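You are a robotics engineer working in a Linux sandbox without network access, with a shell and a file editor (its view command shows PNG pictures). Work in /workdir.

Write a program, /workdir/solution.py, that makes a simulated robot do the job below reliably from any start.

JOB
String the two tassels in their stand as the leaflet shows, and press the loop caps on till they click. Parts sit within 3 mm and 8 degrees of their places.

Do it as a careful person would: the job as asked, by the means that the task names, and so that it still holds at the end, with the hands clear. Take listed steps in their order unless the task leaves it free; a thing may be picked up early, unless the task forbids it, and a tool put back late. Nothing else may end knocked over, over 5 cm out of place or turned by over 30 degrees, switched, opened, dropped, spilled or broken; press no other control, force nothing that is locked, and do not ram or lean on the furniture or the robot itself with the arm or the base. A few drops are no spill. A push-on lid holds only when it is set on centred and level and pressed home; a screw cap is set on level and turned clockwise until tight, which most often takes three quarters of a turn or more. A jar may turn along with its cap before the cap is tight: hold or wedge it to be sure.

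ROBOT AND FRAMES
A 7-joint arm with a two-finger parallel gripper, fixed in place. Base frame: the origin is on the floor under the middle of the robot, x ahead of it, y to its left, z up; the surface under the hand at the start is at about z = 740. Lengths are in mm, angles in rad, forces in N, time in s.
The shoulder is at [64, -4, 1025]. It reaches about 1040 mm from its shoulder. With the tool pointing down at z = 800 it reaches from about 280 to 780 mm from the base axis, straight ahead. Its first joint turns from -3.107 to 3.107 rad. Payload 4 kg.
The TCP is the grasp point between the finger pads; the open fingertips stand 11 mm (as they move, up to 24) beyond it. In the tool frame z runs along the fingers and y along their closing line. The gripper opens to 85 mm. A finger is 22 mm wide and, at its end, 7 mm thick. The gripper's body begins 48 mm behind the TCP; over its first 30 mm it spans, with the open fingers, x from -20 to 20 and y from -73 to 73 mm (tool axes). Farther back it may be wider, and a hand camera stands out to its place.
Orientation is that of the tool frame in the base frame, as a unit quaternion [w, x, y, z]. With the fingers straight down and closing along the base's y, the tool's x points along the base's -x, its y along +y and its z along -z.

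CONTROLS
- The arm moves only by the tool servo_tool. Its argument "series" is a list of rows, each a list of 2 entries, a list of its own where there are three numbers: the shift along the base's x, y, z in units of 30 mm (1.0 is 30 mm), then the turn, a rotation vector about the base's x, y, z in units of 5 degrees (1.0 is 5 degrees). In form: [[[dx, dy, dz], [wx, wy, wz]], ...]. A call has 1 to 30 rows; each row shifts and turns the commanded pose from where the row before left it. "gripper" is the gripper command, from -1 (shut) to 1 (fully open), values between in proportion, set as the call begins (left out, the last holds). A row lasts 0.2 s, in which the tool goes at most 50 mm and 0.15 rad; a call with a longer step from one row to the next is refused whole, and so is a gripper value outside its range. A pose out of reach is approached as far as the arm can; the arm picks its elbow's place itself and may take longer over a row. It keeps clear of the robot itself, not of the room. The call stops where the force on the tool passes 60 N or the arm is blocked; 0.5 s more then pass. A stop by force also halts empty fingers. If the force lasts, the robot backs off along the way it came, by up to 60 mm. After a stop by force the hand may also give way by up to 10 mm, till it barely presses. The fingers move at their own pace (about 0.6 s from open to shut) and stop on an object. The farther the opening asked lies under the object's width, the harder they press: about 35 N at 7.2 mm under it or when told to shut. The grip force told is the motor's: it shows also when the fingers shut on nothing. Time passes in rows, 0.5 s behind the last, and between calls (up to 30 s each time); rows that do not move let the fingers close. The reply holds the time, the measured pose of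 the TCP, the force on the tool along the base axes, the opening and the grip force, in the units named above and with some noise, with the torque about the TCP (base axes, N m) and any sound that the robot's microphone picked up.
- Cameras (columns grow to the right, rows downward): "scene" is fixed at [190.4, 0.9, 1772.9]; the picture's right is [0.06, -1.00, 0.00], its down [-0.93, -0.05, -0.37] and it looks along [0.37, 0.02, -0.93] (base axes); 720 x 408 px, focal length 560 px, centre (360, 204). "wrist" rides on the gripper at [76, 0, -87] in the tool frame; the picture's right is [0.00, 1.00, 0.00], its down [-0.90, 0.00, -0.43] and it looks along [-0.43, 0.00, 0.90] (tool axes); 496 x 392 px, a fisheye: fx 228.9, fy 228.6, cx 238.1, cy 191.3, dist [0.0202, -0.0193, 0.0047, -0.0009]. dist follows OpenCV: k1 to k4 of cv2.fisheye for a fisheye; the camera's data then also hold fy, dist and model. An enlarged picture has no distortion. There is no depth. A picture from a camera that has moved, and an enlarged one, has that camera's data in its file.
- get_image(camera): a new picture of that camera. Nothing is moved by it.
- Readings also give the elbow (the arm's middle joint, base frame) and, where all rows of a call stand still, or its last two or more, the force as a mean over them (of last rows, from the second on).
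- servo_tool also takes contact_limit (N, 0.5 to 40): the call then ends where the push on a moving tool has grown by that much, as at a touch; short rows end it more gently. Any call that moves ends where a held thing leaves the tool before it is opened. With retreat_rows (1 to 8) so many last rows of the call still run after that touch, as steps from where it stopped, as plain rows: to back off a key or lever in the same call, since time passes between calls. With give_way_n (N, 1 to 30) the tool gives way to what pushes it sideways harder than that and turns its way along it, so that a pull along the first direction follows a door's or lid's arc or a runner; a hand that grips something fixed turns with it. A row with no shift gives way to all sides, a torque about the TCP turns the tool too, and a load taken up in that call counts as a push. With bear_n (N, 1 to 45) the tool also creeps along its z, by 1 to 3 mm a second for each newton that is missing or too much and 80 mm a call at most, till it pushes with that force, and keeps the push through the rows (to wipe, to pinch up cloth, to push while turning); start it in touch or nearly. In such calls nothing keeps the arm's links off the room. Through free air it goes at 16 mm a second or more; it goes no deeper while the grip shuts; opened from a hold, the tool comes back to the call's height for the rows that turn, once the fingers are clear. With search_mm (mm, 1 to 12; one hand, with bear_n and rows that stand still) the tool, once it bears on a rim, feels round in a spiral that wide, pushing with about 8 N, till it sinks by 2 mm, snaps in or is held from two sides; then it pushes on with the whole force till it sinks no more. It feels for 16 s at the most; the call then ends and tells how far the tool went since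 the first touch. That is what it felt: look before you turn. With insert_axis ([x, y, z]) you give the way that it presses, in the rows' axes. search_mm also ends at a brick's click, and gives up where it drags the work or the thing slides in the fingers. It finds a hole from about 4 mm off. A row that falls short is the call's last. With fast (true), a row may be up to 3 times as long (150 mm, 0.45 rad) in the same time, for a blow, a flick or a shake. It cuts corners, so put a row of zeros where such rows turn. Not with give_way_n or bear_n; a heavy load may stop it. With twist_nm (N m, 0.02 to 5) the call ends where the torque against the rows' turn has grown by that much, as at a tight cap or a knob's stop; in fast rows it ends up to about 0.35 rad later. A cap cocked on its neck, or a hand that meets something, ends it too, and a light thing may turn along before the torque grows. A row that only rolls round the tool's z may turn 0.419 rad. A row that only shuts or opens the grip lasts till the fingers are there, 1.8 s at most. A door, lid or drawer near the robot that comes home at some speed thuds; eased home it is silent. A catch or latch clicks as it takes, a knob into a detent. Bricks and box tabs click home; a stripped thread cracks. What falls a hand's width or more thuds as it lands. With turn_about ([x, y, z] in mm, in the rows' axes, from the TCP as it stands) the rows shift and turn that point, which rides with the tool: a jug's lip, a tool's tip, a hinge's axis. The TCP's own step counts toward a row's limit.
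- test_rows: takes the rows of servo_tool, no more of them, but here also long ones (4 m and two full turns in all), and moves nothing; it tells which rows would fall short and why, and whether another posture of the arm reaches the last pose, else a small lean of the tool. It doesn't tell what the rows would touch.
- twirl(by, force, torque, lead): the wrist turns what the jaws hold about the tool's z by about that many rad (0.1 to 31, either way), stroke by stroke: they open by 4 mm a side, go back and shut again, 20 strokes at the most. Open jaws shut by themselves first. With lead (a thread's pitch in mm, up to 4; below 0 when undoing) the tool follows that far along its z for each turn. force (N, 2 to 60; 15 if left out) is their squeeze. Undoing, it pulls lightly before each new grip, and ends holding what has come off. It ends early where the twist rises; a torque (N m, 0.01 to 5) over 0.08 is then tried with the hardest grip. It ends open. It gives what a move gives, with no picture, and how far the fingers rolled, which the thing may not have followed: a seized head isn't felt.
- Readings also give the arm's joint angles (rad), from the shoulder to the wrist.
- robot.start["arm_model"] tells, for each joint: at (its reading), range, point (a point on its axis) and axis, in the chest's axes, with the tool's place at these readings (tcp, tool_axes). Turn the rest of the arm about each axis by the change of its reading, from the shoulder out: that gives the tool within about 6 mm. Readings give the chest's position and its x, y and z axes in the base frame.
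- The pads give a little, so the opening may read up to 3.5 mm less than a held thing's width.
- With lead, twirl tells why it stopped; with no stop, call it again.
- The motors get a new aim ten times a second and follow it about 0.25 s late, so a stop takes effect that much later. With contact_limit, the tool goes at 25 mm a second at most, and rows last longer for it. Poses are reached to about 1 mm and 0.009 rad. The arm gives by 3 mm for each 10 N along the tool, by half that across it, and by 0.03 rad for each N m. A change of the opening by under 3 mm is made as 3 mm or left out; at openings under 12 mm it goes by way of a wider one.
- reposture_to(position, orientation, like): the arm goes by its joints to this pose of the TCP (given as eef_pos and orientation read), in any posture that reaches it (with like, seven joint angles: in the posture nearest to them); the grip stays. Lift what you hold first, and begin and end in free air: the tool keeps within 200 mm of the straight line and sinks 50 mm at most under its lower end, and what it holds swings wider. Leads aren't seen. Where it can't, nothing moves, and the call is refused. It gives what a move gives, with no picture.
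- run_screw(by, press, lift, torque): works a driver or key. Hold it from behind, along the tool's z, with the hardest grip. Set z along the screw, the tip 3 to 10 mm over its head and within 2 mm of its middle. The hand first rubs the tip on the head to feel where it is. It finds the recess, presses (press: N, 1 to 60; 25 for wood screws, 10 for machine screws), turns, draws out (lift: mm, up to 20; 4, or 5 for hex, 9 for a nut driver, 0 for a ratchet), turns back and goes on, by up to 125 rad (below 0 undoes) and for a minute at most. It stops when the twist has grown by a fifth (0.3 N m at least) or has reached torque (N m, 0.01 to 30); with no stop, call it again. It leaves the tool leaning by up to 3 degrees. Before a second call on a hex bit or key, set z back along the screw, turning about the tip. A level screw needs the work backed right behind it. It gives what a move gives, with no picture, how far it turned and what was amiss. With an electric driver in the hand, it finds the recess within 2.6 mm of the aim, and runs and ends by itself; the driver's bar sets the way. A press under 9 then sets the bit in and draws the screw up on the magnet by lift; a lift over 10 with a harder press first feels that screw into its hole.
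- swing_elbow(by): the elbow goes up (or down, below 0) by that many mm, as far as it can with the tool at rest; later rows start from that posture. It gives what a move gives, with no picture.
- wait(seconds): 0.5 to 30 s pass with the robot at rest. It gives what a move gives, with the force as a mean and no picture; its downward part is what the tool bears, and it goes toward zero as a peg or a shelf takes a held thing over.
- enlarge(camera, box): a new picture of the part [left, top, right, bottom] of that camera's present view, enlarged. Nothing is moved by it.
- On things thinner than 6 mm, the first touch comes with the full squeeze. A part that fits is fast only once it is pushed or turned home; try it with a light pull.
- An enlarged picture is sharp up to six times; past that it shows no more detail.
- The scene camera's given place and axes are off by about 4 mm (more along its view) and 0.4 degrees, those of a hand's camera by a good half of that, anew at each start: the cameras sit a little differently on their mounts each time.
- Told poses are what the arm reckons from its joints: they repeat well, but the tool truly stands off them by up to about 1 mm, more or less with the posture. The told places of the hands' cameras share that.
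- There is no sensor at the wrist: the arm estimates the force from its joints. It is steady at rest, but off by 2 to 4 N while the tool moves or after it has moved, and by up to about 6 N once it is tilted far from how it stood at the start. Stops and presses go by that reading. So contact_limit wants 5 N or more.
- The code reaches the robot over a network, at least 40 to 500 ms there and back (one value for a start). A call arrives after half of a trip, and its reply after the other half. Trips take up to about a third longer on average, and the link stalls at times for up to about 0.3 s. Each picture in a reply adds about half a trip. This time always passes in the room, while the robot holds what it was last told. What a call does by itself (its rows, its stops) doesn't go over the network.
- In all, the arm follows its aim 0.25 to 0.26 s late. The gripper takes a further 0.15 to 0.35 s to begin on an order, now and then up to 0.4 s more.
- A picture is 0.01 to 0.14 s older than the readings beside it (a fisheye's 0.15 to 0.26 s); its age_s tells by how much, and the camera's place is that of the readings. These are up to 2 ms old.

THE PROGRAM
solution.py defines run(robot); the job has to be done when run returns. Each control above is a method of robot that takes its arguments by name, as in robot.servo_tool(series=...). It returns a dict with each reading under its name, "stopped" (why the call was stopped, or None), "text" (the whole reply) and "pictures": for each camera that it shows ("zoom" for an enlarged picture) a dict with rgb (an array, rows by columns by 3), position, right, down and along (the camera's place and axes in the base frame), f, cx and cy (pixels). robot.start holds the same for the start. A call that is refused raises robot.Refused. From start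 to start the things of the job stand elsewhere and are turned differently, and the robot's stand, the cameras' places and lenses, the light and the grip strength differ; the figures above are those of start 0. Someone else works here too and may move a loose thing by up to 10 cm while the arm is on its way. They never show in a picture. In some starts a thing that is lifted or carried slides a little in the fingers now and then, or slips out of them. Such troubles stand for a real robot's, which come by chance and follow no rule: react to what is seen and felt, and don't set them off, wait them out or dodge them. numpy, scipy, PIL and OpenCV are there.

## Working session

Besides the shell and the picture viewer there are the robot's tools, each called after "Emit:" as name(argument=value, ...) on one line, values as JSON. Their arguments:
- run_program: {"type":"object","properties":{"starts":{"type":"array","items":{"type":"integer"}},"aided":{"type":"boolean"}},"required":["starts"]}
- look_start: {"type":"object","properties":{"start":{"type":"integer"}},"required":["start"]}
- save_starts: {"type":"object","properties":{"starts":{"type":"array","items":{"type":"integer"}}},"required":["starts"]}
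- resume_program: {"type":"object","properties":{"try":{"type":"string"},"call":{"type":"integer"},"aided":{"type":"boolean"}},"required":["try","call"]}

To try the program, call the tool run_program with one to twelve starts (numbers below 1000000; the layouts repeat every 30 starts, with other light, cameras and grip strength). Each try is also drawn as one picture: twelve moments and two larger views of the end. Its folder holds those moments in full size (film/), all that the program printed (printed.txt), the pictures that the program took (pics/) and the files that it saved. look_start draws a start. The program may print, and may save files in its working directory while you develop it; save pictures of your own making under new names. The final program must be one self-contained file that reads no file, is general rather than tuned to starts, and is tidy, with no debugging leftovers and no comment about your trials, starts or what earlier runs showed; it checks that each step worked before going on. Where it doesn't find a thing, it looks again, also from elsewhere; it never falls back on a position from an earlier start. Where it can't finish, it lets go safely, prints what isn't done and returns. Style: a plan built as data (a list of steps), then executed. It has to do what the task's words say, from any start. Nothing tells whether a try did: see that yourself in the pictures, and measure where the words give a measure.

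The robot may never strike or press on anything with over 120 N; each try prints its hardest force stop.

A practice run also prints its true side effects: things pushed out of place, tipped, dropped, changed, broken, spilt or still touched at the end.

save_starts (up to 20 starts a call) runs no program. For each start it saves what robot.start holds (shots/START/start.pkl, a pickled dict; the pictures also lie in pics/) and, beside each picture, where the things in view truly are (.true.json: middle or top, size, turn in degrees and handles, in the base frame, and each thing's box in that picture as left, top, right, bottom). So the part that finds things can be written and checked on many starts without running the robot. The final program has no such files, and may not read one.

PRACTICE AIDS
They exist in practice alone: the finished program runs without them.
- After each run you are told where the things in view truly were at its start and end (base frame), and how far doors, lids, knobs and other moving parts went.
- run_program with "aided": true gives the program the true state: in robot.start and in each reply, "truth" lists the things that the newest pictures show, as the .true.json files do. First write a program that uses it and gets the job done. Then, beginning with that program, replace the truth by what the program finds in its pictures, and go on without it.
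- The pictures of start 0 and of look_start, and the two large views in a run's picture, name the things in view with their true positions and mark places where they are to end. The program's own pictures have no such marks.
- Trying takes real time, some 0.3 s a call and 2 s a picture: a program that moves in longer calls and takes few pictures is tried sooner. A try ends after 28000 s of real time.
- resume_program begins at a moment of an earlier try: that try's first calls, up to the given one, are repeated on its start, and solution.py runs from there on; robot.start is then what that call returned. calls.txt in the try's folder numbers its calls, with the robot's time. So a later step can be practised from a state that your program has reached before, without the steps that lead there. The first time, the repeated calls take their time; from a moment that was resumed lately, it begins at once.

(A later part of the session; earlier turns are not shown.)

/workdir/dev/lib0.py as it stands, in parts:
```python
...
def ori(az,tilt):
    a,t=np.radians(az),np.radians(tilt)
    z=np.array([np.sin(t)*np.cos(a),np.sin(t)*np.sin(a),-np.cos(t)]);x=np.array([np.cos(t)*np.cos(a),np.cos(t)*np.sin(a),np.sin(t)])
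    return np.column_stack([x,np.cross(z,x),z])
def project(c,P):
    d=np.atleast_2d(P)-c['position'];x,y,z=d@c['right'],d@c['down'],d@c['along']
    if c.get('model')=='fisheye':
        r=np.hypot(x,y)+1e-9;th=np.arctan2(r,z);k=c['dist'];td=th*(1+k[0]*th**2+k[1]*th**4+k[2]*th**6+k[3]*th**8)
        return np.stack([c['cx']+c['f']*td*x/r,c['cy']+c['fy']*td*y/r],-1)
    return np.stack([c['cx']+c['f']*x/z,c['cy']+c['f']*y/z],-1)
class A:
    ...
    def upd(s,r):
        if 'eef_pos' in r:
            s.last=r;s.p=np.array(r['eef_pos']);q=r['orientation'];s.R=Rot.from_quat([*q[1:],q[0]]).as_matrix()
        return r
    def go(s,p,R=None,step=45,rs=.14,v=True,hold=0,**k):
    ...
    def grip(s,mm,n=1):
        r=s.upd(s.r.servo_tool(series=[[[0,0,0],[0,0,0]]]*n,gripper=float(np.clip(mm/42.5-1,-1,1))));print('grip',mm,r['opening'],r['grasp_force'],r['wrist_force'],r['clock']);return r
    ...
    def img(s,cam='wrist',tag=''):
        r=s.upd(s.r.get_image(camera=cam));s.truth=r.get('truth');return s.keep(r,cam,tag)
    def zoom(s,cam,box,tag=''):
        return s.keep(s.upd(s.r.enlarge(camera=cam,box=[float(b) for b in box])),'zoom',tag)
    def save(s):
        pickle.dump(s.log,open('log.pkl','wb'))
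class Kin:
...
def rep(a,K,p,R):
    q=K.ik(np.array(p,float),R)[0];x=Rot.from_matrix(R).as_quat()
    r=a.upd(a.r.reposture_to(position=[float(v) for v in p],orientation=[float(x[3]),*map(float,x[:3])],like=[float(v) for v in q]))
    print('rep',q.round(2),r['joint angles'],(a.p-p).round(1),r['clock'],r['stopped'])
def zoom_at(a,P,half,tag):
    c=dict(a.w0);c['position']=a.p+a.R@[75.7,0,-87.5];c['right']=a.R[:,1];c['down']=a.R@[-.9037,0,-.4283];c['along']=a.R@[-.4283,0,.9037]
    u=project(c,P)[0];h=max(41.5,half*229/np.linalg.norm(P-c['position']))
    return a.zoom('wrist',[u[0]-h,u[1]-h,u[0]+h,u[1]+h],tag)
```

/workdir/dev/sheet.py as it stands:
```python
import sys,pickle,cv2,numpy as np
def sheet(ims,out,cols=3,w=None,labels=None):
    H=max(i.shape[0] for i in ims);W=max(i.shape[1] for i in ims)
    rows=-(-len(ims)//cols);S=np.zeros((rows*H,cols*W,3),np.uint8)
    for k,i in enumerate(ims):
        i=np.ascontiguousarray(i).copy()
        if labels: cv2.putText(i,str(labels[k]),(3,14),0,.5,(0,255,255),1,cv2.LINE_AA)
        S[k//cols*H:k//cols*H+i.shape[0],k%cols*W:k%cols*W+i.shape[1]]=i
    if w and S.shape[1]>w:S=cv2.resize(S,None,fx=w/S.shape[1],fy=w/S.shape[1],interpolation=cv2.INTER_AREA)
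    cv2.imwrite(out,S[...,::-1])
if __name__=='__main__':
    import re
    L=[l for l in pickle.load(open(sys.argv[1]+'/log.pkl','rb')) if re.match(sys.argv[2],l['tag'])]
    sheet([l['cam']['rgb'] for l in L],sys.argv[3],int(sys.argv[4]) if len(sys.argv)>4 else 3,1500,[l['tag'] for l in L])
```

Emit:
run_program(starts=[1], aided=true)

```text
start 1: the program ran to its end; ended at 690 s after 331 calls; force stops 0; side effects: none; picture: runs/005_start1/film.png
truly, at the start (base frame, mm): tassel skirt middle [705.0, 313.0, 841.0], turned -80.0 degrees; ruff middle [708.0, 79.0, 755.0], turned 155.0 degrees; bell mould middle [528.0, 135.0, 763.0], turned 28.0 degrees; collar middle [570.0, 307.0, 753.0], turned -108.0 degrees; ball mould middle [458.0, 145.0, 753.0], turned -22.0 degrees; disc bead middle [434.0, 67.0, 744.0], turned -73.0 degrees; small bead middle [484.0, 230.0, 750.0], turned -75.0 degrees; tassel skirt middle [719.0, -183.0, 841.0], turned 41.0 degrees; ruff middle [493.0, -261.0, 754.0], turned 29.0 degrees; bell mould middle [362.0, -289.0, 755.0], turned -117.0 degrees; collar middle [590.0, -345.0, 753.0], turned -28.0 degrees; ball mould middle [614.0, -469.0, 762.0], turned -3.0 degrees; disc bead middle [708.0, -404.0, 753.0], turned -109.0 degrees; small bead middle [703.0, -324.0, 757.0], turned -24.0 degrees; loop cap middle [636.0, 79.0, 757.0], turned 107.0 degrees; loop cap middle [644.0, -197.0, 757.0], turned 117.0 degrees
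truly, at the end (base frame, mm): tassel skirt middle [705.0, 313.0, 841.0], turned -80.0 degrees; ruff middle [708.0, 79.0, 755.0], turned 155.0 degrees; bell mould middle [528.0, 135.0, 763.0], turned 28.0 degrees; collar middle [570.0, 307.0, 753.0], turned -108.0 degrees; ball mould middle [458.0, 145.0, 753.0], turned -22.0 degrees; disc bead middle [434.0, 67.0, 744.0], turned -73.0 degrees; small bead middle [484.0, 230.0, 750.0], turned -75.0 degrees; tassel skirt middle [719.0, -183.0, 841.0], turned 41.0 degrees; ruff middle [493.0, -261.0, 754.0], turned 29.0 degrees; bell mould middle [362.0, -289.0, 755.0], turned -117.0 degrees; collar middle [590.0, -345.0, 753.0], turned -28.0 degrees; ball mould middle [614.0, -469.0, 762.0], turned -3.0 degrees; disc bead middle [708.0, -404.0, 753.0], turned -109.0 degrees; small bead middle [703.0, -324.0, 757.0], turned -24.0 degrees; loop cap middle [636.0, 79.0, 757.0], turned 107.0 degrees; loop cap middle [644.0, -197.0, 757.0], turned 117.0 degrees
 0.0] [-0.1  0.4  0. ] 586.5 None
go [ 605.  -183.8  818.9] err [-0.35 -0.27 -0.09] [ 0.36 -0.02  0.01] F [0.6, -1.2, -1.8] j [-0.333, 0.688, -0.002, 1.754, -0.016, 0.354, 0.019] None 588.7 []
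rep [-0.62  0.2   0.    1.91 -0.77  0.58  1.2 ] [-0.637, 0.201, -0.019, 1.904, -0.763, 0.586, 1.199] [ 0.5 -0.8  0.5] 595.6 None
go [ 547.3 -199.3  805.9] err [-0.38 -0.01 -0.76] [ 0.04  0.01 -0.13] F [1.7, -2.0, -2.4] j [-1.299, 1.061, -1.054, 2.157, -0.838, -0.478, 1.744] None 598.5 []
rep [ 0.48  0.13  0.    2.24 -1.84 -0.94  0.97] [0.426, 0.134, -0.061, 2.238, -1.829, -0.941, 0.96] [ 0.3  0.4 -1.1] 606.7 None
go [486.6 -46.9 816.9] err [-0.51  0.1   1.42] [ 0.05  0.03 -0.17] F [0.2, 0.6, -5.4] j [0.382, 0.84, -0.133, 2.421, -1.197, -1.091, -0.084] None 609.9 []
rep [-1.5   0.45  0.    1.86  2.15 -1.43 -0.8 ] [-1.463, 0.443, 0.054, 1.859, 2.142, -1.449, -0.785] [0.2 0.4 0.1] 625.0 None
go [ 339.  -316.3  810.4] err [-0.2  -0.62 -0.09] [ 0.14  0.22 -0.23] F [3.4, -2.8, -2.0] j [-1.501, 0.946, 0.002, 1.957, 1.991, -1.131, -0.258] None 627.5 []
skip loop cap 4
rep [-0.47  0.67  0.    0.99  0.    1.14  0.  ] [-0.475, 0.665, -0.012, 0.99, 0.009, 1.136, -0.002] [ 0.1 -0.4 -0.9] 639.1 None
go [ 666.2 -305.5  818.9] err [-0.2   0.56  0.71] [-0.01 -0.12 -0.02] F [0.4, -0.7, -2.7] j [-0.471, 0.864, -0.005, 1.347, 0.005, 0.579, -0.003] None 641.3 []
rep [-0.69  0.41  0.    1.6  -0.64  0.62  1.01] [-0.719, 0.414, -0.04, 1.593, -0.609, 0.611, 0.981] [ 0.4 -0.1 -0.1] 646.8 None
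go [ 606.9 -312.6  805.9] err [-0.62 -0.36 -0.06] [ 0.13 -0.07  0.33] F [1.8, -1.6, -3.9] j [-1.122, 0.935, -0.67, 1.82, -0.869, -0.105, 1.616] None 649.2 []
rep [ 0.13  0.29  0.    2.01 -1.77 -0.8   1.09] [0.124, 0.293, -0.005, 2.018, -1.759, -0.801, 1.08] [ 0.2 -0.1 -0.6] 656.1 None
go [ 568.3 -153.2  816.9] err [-0.13 -0.38  0.02] [ 0.5   0.09 -0.17] F [0.3, 0.1, -3.6] j [0.117, 0.834, -0.009, 2.171, -1.117, -0.894, 0.148] None 658.5 []
rep [-1.43  0.54  0.    1.69  2.05 -1.33 -0.95] [-1.445, 0.543, -0.012, 1.682, 2.056, -1.33, -0.955] [-0.2 -0.3 -0.8] 672.3 None
go [ 384.2 -399.1  810.4] err [-0.64 -0.1   0.51] [-0.36 -0.09 -0.21] F [2.6, -2.8, -3.5] j [-1.47, 0.984, -0.047, 1.787, 1.883, -1.086, -0.417] None 674.7 []
rep [-0.38  0.84  0.    0.72  0.32  1.16 -0.68] [-0.394, 0.846, -0.035, 0.709, 0.346, 1.166, -0.679] [ 0.1 -0.5  0.2] 685.6 None
go [ 728.6 -363.   831.3] err [-0.25 -0.04 -0.01] [-0.09 -0.11  0.12] F [-1.0, 0.0, -3.8] j [-0.353, 0.997, 0.068, 1.086, 0.391, 0.656, -0.876] None 687.8 []
```

```bash
cd /workdir; head -50 runs/005_start1/printed.txt | cut -c1-150; grep -c refused runs/005_start1/printed.txt;  grep skip runs/005_start1/printed.txt; python3 dev/sheet.py runs/005_start1 '(tas|ruff|bell|collar|ball)' a.png 5; python3 dev/sheet.py runs/005_start1 '(disc|small|loop)' b.png 5
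```

```text
rep [-0.36  0.22  0.    1.85 -0.85  0.87  1.56] [-0.403, 0.223, -0.044, 1.852, -0.84, 0.864, 1.56] [ 0.2 -0.3  0. ] 12.4 None
go [560   0 980] err [-0.3 -0.1  0. ] [ 0.07 -0.09 -0.03] F [2.2, -2.9, -0.1] j [-0.403, 0.326, -0.047, 1.979, -1.014, 0.721, 1.813] None 14.0 []
[0.25 0.   0.  ] [-0.2  0.1  0.1] [-0.2  0.1  0.1] [-0.403, 0.326, -0.047, 1.979, -1.014, 0.721, 1.813] [2.2, -2.9, -0.2]
[0.5 0.  0. ] [-0.5  0.   0.1] [-0.5  0.1  0.1] [-0.403, 0.326, -0.047, 1.979, -1.014, 0.721, 1.813] [2.2, -3.0, -0.1]
[0.75 0.   0.  ] [0.3 0.7 0.2] [0.3 0.6 0.3] [-0.401, 0.328, -0.047, 1.976, -1.014, 0.721, 1.81] [2.4, -3.4, -0.7]
[1. 0. 0.] [0.1 0.6 0.3] [0.1 0.6 0.3] [-0.401, 0.328, -0.047, 1.976, -1.014, 0.721, 1.81] [2.4, -3.4, -0.7]
[1.25 0.   0.  ] [-0.2  0.6  0.3] [-0.2  0.6  0.3] [-0.401, 0.328, -0.047, 1.976, -1.014, 0.721, 1.81] [2.3, -3.3, -0.7]
[1.5 0.  0. ] [-0.4  0.6  0.3] [-0.4  0.6  0.3] [-0.401, 0.328, -0.047, 1.976, -1.014, 0.721, 1.81] [2.3, -3.4, -0.8]
[1.75 0.   0.  ] [-0.7  0.6  0.3] [-0.7  0.6  0.3] [-0.401, 0.328, -0.047, 1.976, -1.014, 0.721, 1.81] [2.5, -3.4, -0.7]
[2. 0. 0.] [0.  0.2 0.2] [0.  0.2 0.2] [-0.401, 0.33, -0.047, 1.974, -1.012, 0.721, 1.808] [2.0, -3.1, -1.0]
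[1.75 0.   0.  ] [0.2 0.2 0.2] [0.2 0.2 0.2] [-0.401, 0.33, -0.047, 1.974, -1.012, 0.721, 1.808] [2.0, -3.0, -0.9]
[1.5 0.  0. ] [-0.5  0.7  0. ] [-0.5  0.7  0. ] [-0.401, 0.328, -0.047, 1.976, -1.012, 0.721, 1.81] [2.9, -2.4, -0.8]
[1.25 0.   0.  ] [-0.2  0.7  0. ] [-0.2  0.7  0. ] [-0.401, 0.328, -0.047, 1.976, -1.012, 0.721, 1.81] [2.9, -2.4, -0.7]
[1. 0. 0.] [0.  0.7 0. ] [0.  0.7 0. ] [-0.401, 0.328, -0.047, 1.976, -1.012, 0.721, 1.81] [2.9, -2.5, -0.8]
[0.75 0.   0.  ] [0.2 0.7 0. ] [0.2 0.7 0. ] [-0.401, 0.328, -0.047, 1.976, -1.012, 0.721, 1.81] [2.8, -2.4, -0.9]
[0.5 0.  0. ] [0.5 0.7 0. ] [0.5 0.7 0. ] [-0.401, 0.328, -0.047, 1.976, -1.012, 0.721, 1.81] [2.8, -2.5, -0.8]
[0.25 0.   0.  ] [-0.1  0.4  0.2] [-0.1  0.6  0. ] [-0.403, 0.326, -0.049, 1.979, -1.014, 0.721, 1.812] [3.4, -3.4, -0.6]
[0. 0. 0.] [0.2 0.6 0. ] [0.2 0.6 0. ] [-0.403, 0.326, -0.049, 1.979, -1.014, 0.721, 1.812] [3.3, -3.3, -0.6]
[-0.25  0.    0.  ] [0.4 0.7 0. ] [0.4 0.6 0. ] [-0.403, 0.326, -0.049, 1.979, -1.014, 0.721, 1.812] [3.2, -3.2, -0.6]
[-0.5  0.   0. ] [0.7 0.7 0. ] [0.7 0.6 0. ] [-0.403, 0.326, -0.049, 1.979, -1.014, 0.721, 1.812] [3.3, -3.3, -0.5]
[-0.75  0.    0.  ] [-0.2  0.  -0.3] [-0.2  0.1 -0.3] [-0.405, 0.325, -0.047, 1.981, -1.014, 0.721, 1.815] [3.7, -2.8, -0.7]
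[-1.  0.  0.] [ 0.   0.1 -0.3] [ 0.   0.1 -0.3] [-0.405, 0.325, -0.047, 1.981, -1.014, 0.721, 1.815] [3.8, -2.8, -0.8]
[-0.75  0.    0.  ] [-0.2  0.1 -0.3] [-0.2  0.1 -0.3] [-0.405, 0.325, -0.047, 1.981, -1.014, 0.721, 1.815] [3.8, -2.7, -0.7]
[-0.5  0.   0. ] [-0.5  0.1 -0.3] [-0.5  0.1 -0.3] [-0.405, 0.325, -0.047, 1.981, -1.014, 0.721, 1.815] [3.8, -2.8, -0.7]
[-0.25  0.    0.  ] [ 0.5  0.6 -0.1] [0.1 0.3 0. ] [-0.403, 0.326, -0.049, 1.979, -1.014, 0.721, 1.813] [2.8, -2.8, -1.5]
[0. 0. 0.] [0.  0.3 0. ] [0.  0.3 0. ] [-0.403, 0.326, -0.049, 1.979, -1.014, 0.721, 1.813] [2.8, -2.9, -1.7]
[0.   0.25 0.  ] [-0.1 -0.2  0. ] [ 0.  -0.2  0. ] [-0.403, 0.326, -0.049, 1.979, -1.014, 0.721, 1.813] [2.7, -2.7, -1.7]
[0.  0.5 0. ] [ 0.  -0.5  0. ] [-0.1 -0.5  0. ] [-0.403, 0.326, -0.049, 1.979, -1.014, 0.721, 1.813] [2.8, -2.8, -1.6]
[0.   0.75 0.  ] [ 0.1  0.2 -0.1] [ 0.1  0.2 -0.1] [-0.401, 0.326, -0.049, 1.979, -1.014, 0.719, 1.812] [2.4, -3.5, -1.9]
[0. 1. 0.] [ 0.1 -0.1 -0.1] [ 0.1 -0.1 -0.1] [-0.401, 0.326, -0.049, 1.979, -1.014, 0.719, 1.812] [2.3, -3.6, -1.9]
[0.   1.25 0.  ] [ 0.1 -0.3 -0.1] [ 0.1 -0.3 -0.1] [-0.401, 0.326, -0.049, 1.979, -1.014, 0.719, 1.812] [2.3, -3.6, -1.9]
[0.  1.5 0. ] [ 0.1 -0.6 -0.1] [ 0.1 -0.6 -0.1] [-0.401, 0.326, -0.049, 1.979, -1.014, 0.719, 1.812] [2.3, -3.6, -1.9]
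[0.   1.75 0.  ] [ 0.1 -0.8 -0.1] [ 0.1 -0.8 -0.1] [-0.401, 0.326, -0.049, 1.979, -1.014, 0.719, 1.812] [2.4, -3.7, -1.9]
[0. 2. 0.] [ 0.1 -1.1 -0.1] [ 0.1 -1.1 -0.1] [-0.401, 0.326, -0.049, 1.979, -1.014, 0.719, 1.812] [2.4, -3.5, -2.0]
[0.   1.75 0.  ] [ 0.1 -0.8 -0.1] [ 0.1 -0.8 -0.1] [-0.401, 0.326, -0.049, 1.979, -1.014, 0.719, 1.812] [2.3, -3.7, -1.8]
[0.  1.5 0. ] [ 0.1 -0.6 -0.1] [ 0.1 -0.6 -0.1] [-0.401, 0.326, -0.049, 1.979, -1.014, 0.719, 1.812] [2.4, -3.7, -2.0]
[0.   1.25 0.  ] [ 0.1 -0.3 -0.1] [ 0.1 -0.3 -0.1] [-0.401, 0.326, -0.049, 1.979, -1.014, 0.719, 1.812] [2.4, -3.7, -1.9]
[0. 1. 0.] [ 0.1 -0.1 -0.1] [ 0.1 -0.1 -0.1] [-0.401, 0.326, -0.049, 1.979, -1.014, 0.719, 1.812] [2.5, -3.7, -1.9]
[0.   0.75 0.  ] [ 0.1  0.2 -0.1] [ 0.1  0.2 -0.1] [-0.401, 0.326, -0.049, 1.979, -1.014, 0.719, 1.812] [2.4, -3.8, -1.9]
[0.  0.5 0. ] [ 0.1  0.4 -0.1] [ 0.1  0.4 -0.1] [-0.401, 0.326, -0.049, 1.979, -1.014, 0.719, 1.812] [2.4, -3.7, -2.0]
[0.   0.25 0.  ] [-0.2 -0.4  0. ] [-0.1 -0.4  0. ] [-0.403, 0.326, -0.049, 1.979, -1.014, 0.721, 1.813] [2.8, -3.7, -2.1]
[0. 0. 0.] [-0.1 -0.1  0. ] [-0.1 -0.1  0. ] [-0.403, 0.326, -0.049, 1.979, -1.014, 0.721, 1.813] [2.7, -3.6, -2.0]
[ 0.   -0.25  0.  ] [-0.1  0.2  0. ] [-0.1  0.2  0. ] [-0.403, 0.326, -0.049, 1.979, -1.014, 0.721, 1.813] [2.8, -3.6, -2.0]
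[ 0.  -0.5  0. ] [-0.1  0.4  0. ] [-0.1  0.4  0. ] [-0.403, 0.326, -0.049, 1.979, -1.014, 0.721, 1.813] [2.8, -3.8, -2.0]
[ 0.   -0.75  0.  ] [-0.1  0.6  0. ] [-0.1  0.6  0. ] [-0.403, 0.326, -0.049, 1.979, -1.014, 0.721, 1.813] [2.8, -3.7, -2.0]
[ 0. -1.  0.] [-0.4  0.  -0.1] [-0.4  0.1 -0.1] [-0.407, 0.326, -0.047, 1.979, -1.014, 0.723, 1.813] [3.2, -3.2, -1.8]
[ 0.   -0.75  0.  ] [-0.4 -0.1 -0.1] [-0.4 -0.1 -0.1] [-0.407, 0.326, -0.047, 1.979, -1.014, 0.723, 1.813] [3.2, -3.2, -1.8]
[ 0.  -0.5  0. ] [-0.1  0.6  0. ] [-0.1  0.4  0. ] [-0.403, 0.326, -0.049, 1.979, -1.014, 0.721, 1.812] [3.4, -3.1, -1.4]
[ 0.   -0.25  0.  ] [-0.1  0.2  0. ] [-0.1  0.2  0. ] [-0.403, 0.326, -0.049, 1.979, -1.014, 0.721, 1.812] [3.5, -3.1, -1.3]
[0. 0. 0.] [-0.1 -0.1  0. ] [-0.1  0.   0. ] [-0.403, 0.326, -0.049, 1.979, -1.014, 0.721, 1.812] [3.4, -3.1, -1.4]
4
skip loop cap 4
```

View /workdir/a.png

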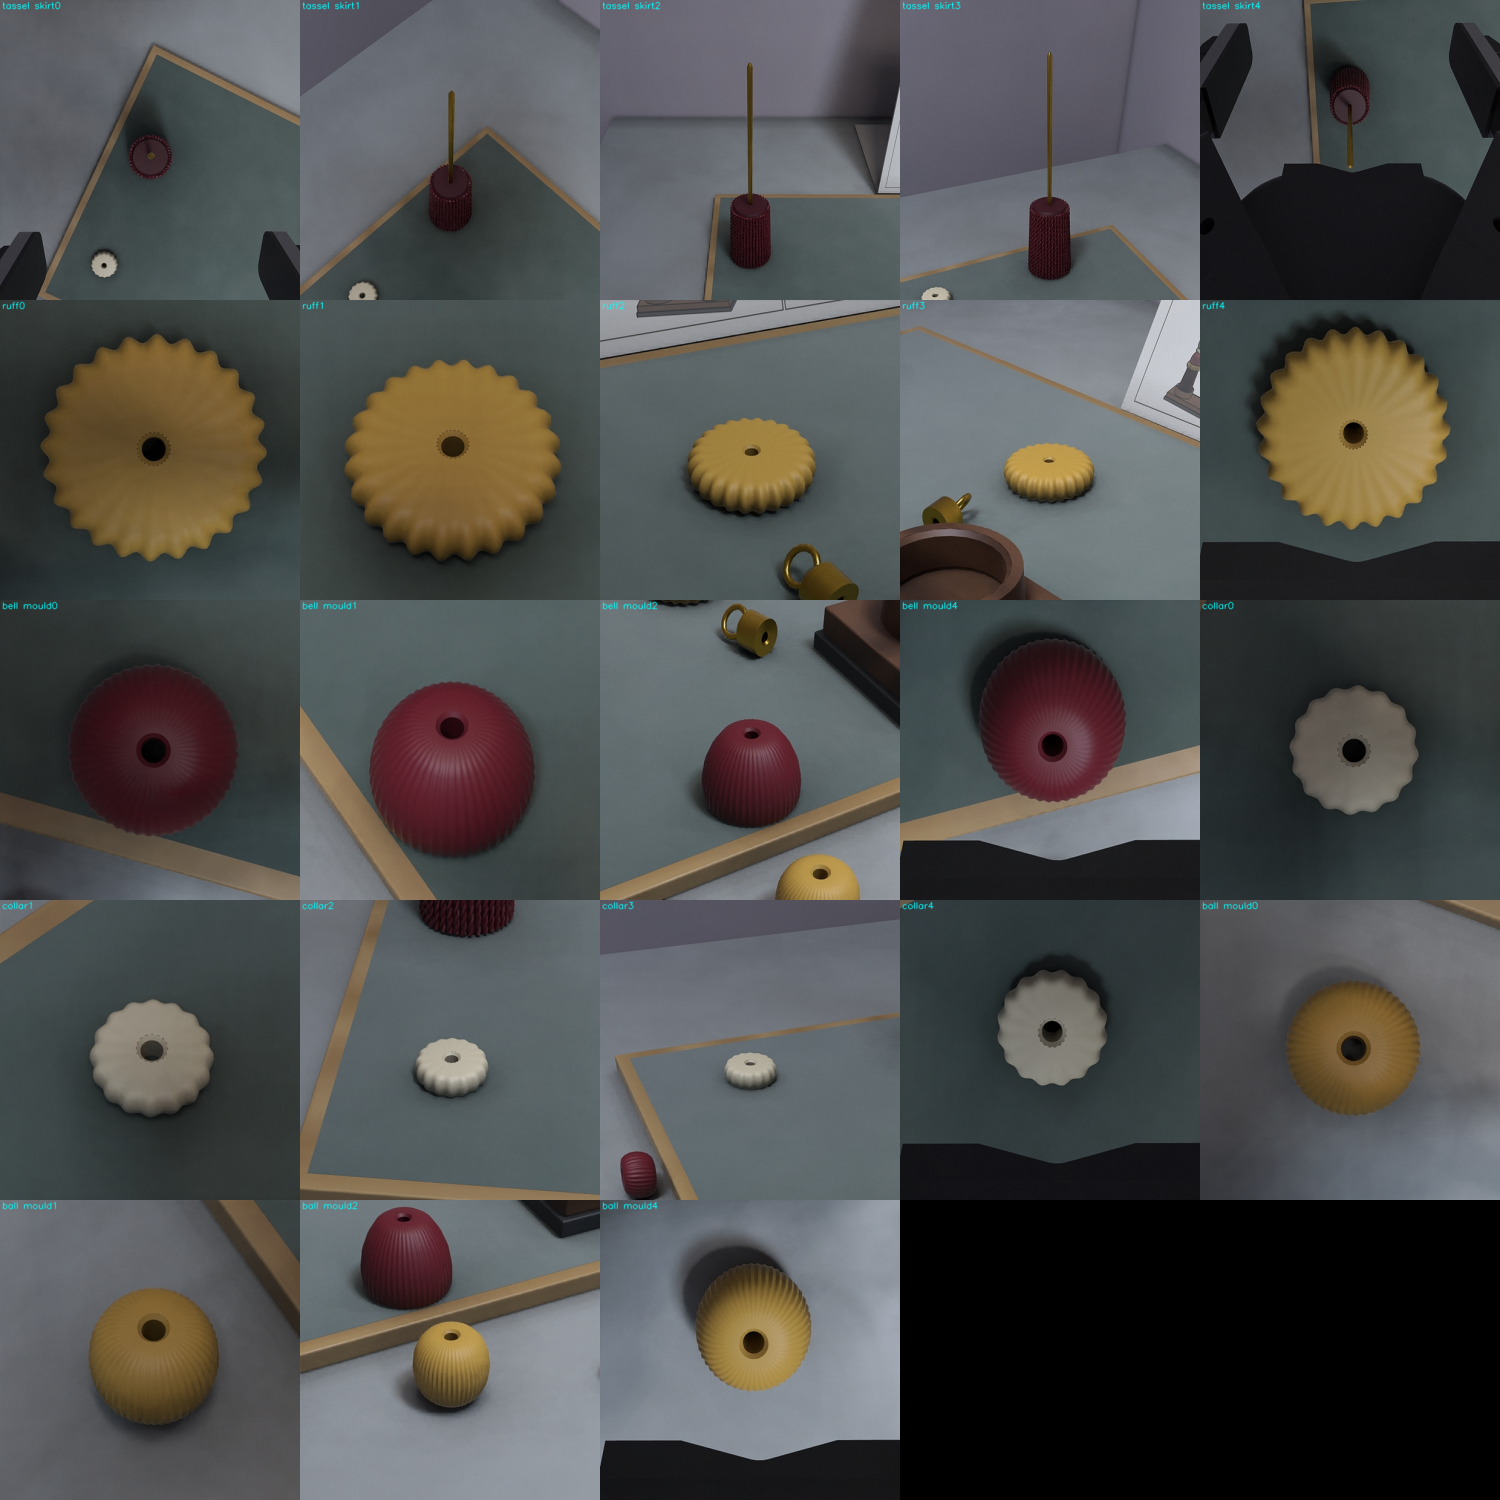

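View /workdir/b.png

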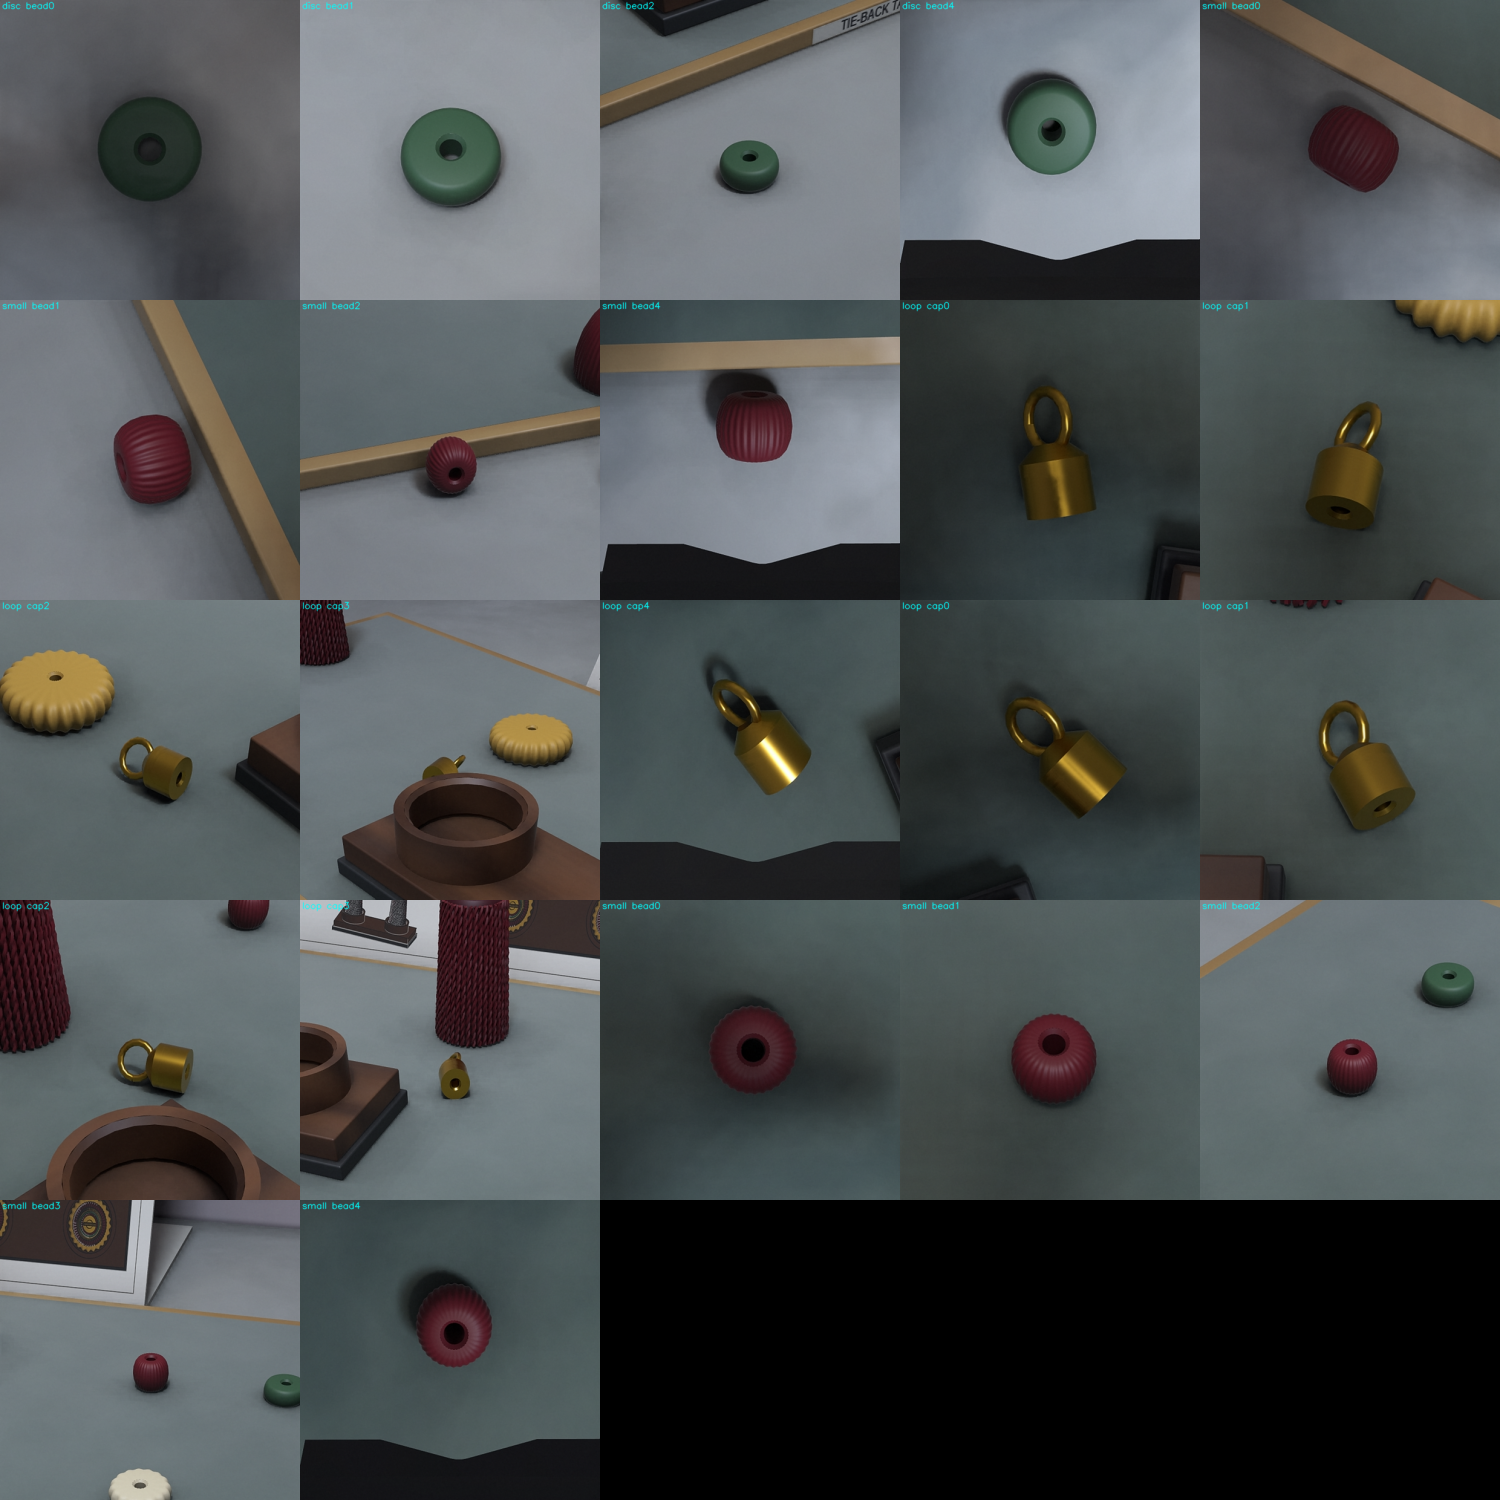

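```bash
cd /workdir; grep refused runs/005_start1/printed.txt | cut -c1-200 | head -2; cat dev/lib0.py > solution.py; cat >> solution.py <<'E'
def run(robot):
    a=A(robot);K=Kin(robot.start);T=robot.start['truth'];sc=robot.start['pictures']['scene']
    for az in (-35,0,35):
        p=np.array([60+430*np.cos(np.radians(az)),430*np.sin(np.radians(az)),1120]);rep(a,K,p,ori(az,25));a.upd(robot.wait(seconds=.5))
        a.img(tag='ov');a.zoom('wrist',[238-165,191-165,238+165,191+165],'ovz')
    rep(a,K,[400,-80,900],ori(0,0));a.upd(robot.wait(seconds=.5))
    for o in (85,50,0):
        a.grip(o);a.zoom('wrist',[128,150,348,370],f'f{o}')
        zoom_at(a,a.p+a.R@[0,-o/2,5],10,f'fl{o}')
        if o:zoom_at(a,a.p+a.R@[0,o/2,5],10,f'fr{o}')
    S=np.array([560,-85,765.])
    for az,t,v in ((0,25,0),(70,40,35),(-70,40,35),(0,0,-30)):
        R=ori(az,t);p=S-300*ori(az,v)[:,2]-R@[75.7,0,-87.5]
        rep(a,K,np.r_[p[:2],1040],R);a.go(p,R,hold=3);zoom_at(a,S,115,'stand');a.go(np.r_[p[:2],1040],R)
    for az,t,o in ((-10,0,85),(-10,0,50),(-10,0,30),(-80,20,30),(-80,40,30),(-80,55,30)):
        R=ori(az,t);rep(a,K,[400,-100,900],R);a.grip(o)
        ext=np.sqrt(57.5**2-(37-(85.3-o)/2)**2)-33;low=ext*np.cos(np.radians(t))+11*np.sin(np.radians(t))
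        a.go([400,-100,740+low+4],R,hold=2)
        for i in range(9):
            r=a.upd(robot.servo_tool(series=[[[0,0,-1/30],[0,0,0]]]+[[[0,0,0],[0,0,0]]]*2))
            print(t,o,round(a.p[2]-740-low,1),r['wrist_force'],r['opening'])
            if r['wrist_force'][2]>8:break
        a.go([400,-100,900],R)
    for az in (0,90,-90):
        rep(a,K,[450,100,1150],ori(az+10 if az else 50,85));a.grip(50)
        for roll in (0,90):
            a.go(a.p,a.R@Rot.from_euler('z',roll*(1 if a.last['joint angles'][6]>0 else -1),degrees=True).as_matrix(),hold=2)
            u=project(sc,a.p-a.R[:,2]*90)[0];a.zoom('scene',[u[0]-110,u[1]-100,u[0]+110,u[1]+100],'hand')
    a.save()
E
```

```text
refused it found no way there; nothing moved
refused it found no way there; nothing moved
```

Emit:
run_program(starts=[1], aided=true)

```text
start 1: the program crashed; ended at 214 s after 126 calls; force stops 0; side effects: none; picture: runs/006_start1/film.png
truly, at the start (base frame, mm): tassel skirt middle [705.0, 313.0, 841.0], turned -80.0 degrees; ruff middle [708.0, 79.0, 755.0], turned 155.0 degrees; bell mould middle [528.0, 135.0, 763.0], turned 28.0 degrees; collar middle [570.0, 307.0, 753.0], turned -108.0 degrees; ball mould middle [458.0, 145.0, 753.0], turned -22.0 degrees; disc bead middle [434.0, 67.0, 744.0], turned -73.0 degrees; small bead middle [484.0, 230.0, 750.0], turned -75.0 degrees; tassel skirt middle [719.0, -183.0, 841.0], turned 41.0 degrees; ruff middle [493.0, -261.0, 754.0], turned 29.0 degrees; bell mould middle [362.0, -289.0, 755.0], turned -117.0 degrees; collar middle [590.0, -345.0, 753.0], turned -28.0 degrees; ball mould middle [614.0, -469.0, 762.0], turned -3.0 degrees; disc bead middle [708.0, -404.0, 753.0], turned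 -109.0 degrees; small bead middle [703.0, -324.0, 757.0], turned -24.0 degrees; loop cap middle [636.0, 79.0, 757.0], turned 107.0 degrees; loop cap middle [644.0, -197.0, 757.0], turned 117.0 degrees
truly, at the end (base frame, mm): tassel skirt middle [705.0, 313.0, 841.0], turned -80.0 degrees; ruff middle [708.0, 79.0, 755.0], turned 155.0 degrees; bell mould middle [528.0, 135.0, 763.0], turned 28.0 degrees; collar middle [570.0, 307.0, 753.0], turned -108.0 degrees; ball mould middle [458.0, 145.0, 753.0], turned -22.0 degrees; disc bead middle [434.0, 67.0, 744.0], turned -73.0 degrees; small bead middle [484.0, 230.0, 750.0], turned -75.0 degrees; tassel skirt middle [719.0, -183.0, 841.0], turned 41.0 degrees; ruff middle [493.0, -261.0, 754.0], turned 29.0 degrees; bell mould middle [362.0, -289.0, 755.0], turned -117.0 degrees; collar middle [590.0, -345.0, 753.0], turned -28.0 degrees; disc bead middle [708.0, -404.0, 753.0], turned -109.0 degrees; small bead middle [703.0, -324.0, 757.0], turned -24.0 degrees; loop cap middle [636.0, 79.0, 757.0], turned 107.0 degrees; tassel stand middle [574.0, -66.0, 768.0], turned -90.0 degrees
 [-1.4, 0.2, 5.9] 30.4
40 30 -0.3 [-1.7, 0.5, 8.5] 30.4
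go [ 400 -100  900] err [-1.1 -0.2 -4.4] [ 0.41 -0.09  0.32] F [0.7, 0.7, -4.6] j [0.29, 0.41, -0.01, 2.238, -2.164, -0.874, 0.654] None 160.9 []
rep [ 0.47  0.59  0.    2.24 -2.05 -1.08  0.35] [0.468, 0.581, 0.007, 2.232, -2.054, -1.077, 0.36] [0.3 0.4 0. ] 162.6 None
grip 30 30.4 0.2 [-1.0, 0.9, -5.6] 163.4
go [ 400.  -100.   766.6] err [-0.3  -0.2  -0.32] [-0.29 -0.22  0.16] F [-1.6, -0.2, -3.6] j [0.518, 0.99, 0.063, 2.224, -1.833, -0.897, -0.07] None 165.1 []
55 30 2.8 [-2.0, -0.3, -3.9] 30.4
55 30 1.8 [-1.9, 0.7, -4.1] 30.4
55 30 1.0 [-1.9, 1.4, -3.8] 30.4
55 30 -0.1 [-1.2, 0.7, -3.6] 30.4
55 30 -0.1 [-1.1, 0.9, -0.8] 30.4
55 30 -0.2 [-1.3, 1.3, 1.8] 30.4
55 30 -0.2 [-1.5, 1.6, 4.3] 30.4
55 30 -0.3 [-1.6, 2.0, 6.8] 30.4
55 30 -0.3 [-1.8, 2.4, 9.3] 30.4
go [ 400 -100  900] err [-0.4  0.2 -3.9] [0.67 0.44 0.04] F [-1.1, 1.5, -5.1] j [0.475, 0.586, 0.021, 2.238, -2.051, -1.058, 0.361] None 177.5 []
rep [-0.62  0.15  0.    2.41  1.55 -1.45 -0.58] [-0.595, 0.155, 0.03, 2.414, 1.555, -1.464, -0.576] [ 0.1 -0.2 -0.2] 196.0 None
grip 50 50.5 0.0 [3.8, -5.9, -2.0] 197.2
go [ 450.1   99.7 1149.7] err [-0.1  0.   0.1] [ 0.11 -0.04 -0.11] F [3.7, -6.2, -1.8] j [-0.595, 0.155, 0.03, 2.414, 1.555, -1.464, -0.576] None 198.5 []
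go [ 450.    99.7 1149.8] err [-0.2  0.2  0.3] [ 0.04 -0.03  0.05] F [2.7, -7.6, -2.0] j [-0.593, 0.154, 0.035, 2.416, 1.553, -1.466, 0.995] None 202.1 []
rep [-0.43  0.61  0.    1.63  2.04 -1.97 -0.78] [-0.424, 0.606, 0.014, 1.625, 2.04, -1.981, -0.778] [ 0.4 -0.2 -0.1] 208.2 None
grip 50 50.5 0.0 [0.0, -7.0, 2.9] 209.0
go [ 450.4   99.8 1150. ] err [0. 0. 0.] [0. 0. 0.] F [0.1, -7.0, 2.9] j [-0.424, 0.606, 0.014, 1.625, 2.04, -1.979, -0.778] None 210.2 []
go [ 450.4   99.8 1150. ] err [-0.4  0.2  0.3] [-0.01 -0.01  0.14] F [2.1, -7.7, 1.6] j [-0.726, 0.663, -0.475, 1.609, 2.178, -1.768, 0.658] None 213.8 []
Traceback (most recent call last):
  File "solution.py", line 92, in run
    rep(a,K,[450,100,1150],ori(az+10 if az else 50,85));a.grip(50)
    ~~~^^^^^^^^^^^^^^^^^^^^^^^^^^^^^^^^^^^^^^^^^^^^^^^^
  File "solution.py", line 61, in rep
    q=K.ik(np.array(p,float),R)[0];x=Rot.from_matrix(R).as_quat()
      ~~~~~~~~~~~~~~~~~~~~~~~~~^^^
IndexError: list index out of range
```

```bash
cd /workdir; grep -B1 "^go \[ 400 -100  900" runs/006_start1/printed.txt | grep -v "^go\|--"; cat >> dev/sheet.py <<'E'
def load_pics(run):
    import glob,json
    out=[]
    for f in sorted(glob.glob(run+'/pics/*.png')):
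        c={k:(np.array(v) if isinstance(v,list) else v) for k,v in json.load(open(f[:-4]+'.json')).items()}
        c['rgb']=cv2.imread(f)[...,::-1].copy();c['file']=f.split('/')[-1];out.append(c)
    return out
E
cd dev; python3 -c "
from sheet import *
P=load_pics('../runs/006_start1');print([(i,p['file'],p['f']) for i,p in enumerate(P)])
sheet([p['rgb'] for p in P[2:19] if p['file'] not in ()][:16],'../a.png',4,1600,list(range(2,19)))
sheet([p['rgb'] for p in P[19:]],'../b.png',2,1200)
"
```

```text
0 85 -0.4 [-0.7, -1.7, 8.9] 85.5
0 50 -0.5 [0.1, -1.0, 8.8] 50.5
0 30 -0.6 [-0.1, -0.6, 8.6] 30.4
20 30 -0.4 [-2.1, 0.6, 10.6] 30.4
40 30 -0.3 [-1.7, 0.5, 8.5] 30.4
55 30 -0.3 [-1.8, 2.4, 9.3] 30.4
[(0, '000_scene.png', 449.3), (1, '000_wrist.png', 228.9), (2, '004_wrist.png', 228.9), (3, '005_zoom.png', 217.3), (4, '009_wrist.png', 228.9), (5, '010_zoom.png', 217.3), (6, '013_wrist.png', 228.9), (7, '014_zoom.png', 217.3), (8, '019_zoom.png', 366.4), (9, '020_zoom.png', 1094.5), (10, '021_zoom.png', 1094.5), (11, '023_zoom.png', 366.4), (12, '024_zoom.png', 1199.0), (13, '025_zoom.png', 1199.0), (14, '028_zoom.png', 366.4), (15, '029_zoom.png', 1257.4), (16, '032_zoom.png', 582.8), (17, '037_zoom.png', 497.4), (18, '042_zoom.png', 493.5), (19, '047_zoom.png', 570.3), (20, '140_zoom.png', 916.6), (21, '142_zoom.png', 916.6), (22, '147_zoom.png', 916.6), (23, '149_zoom.png', 916.6)]
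```

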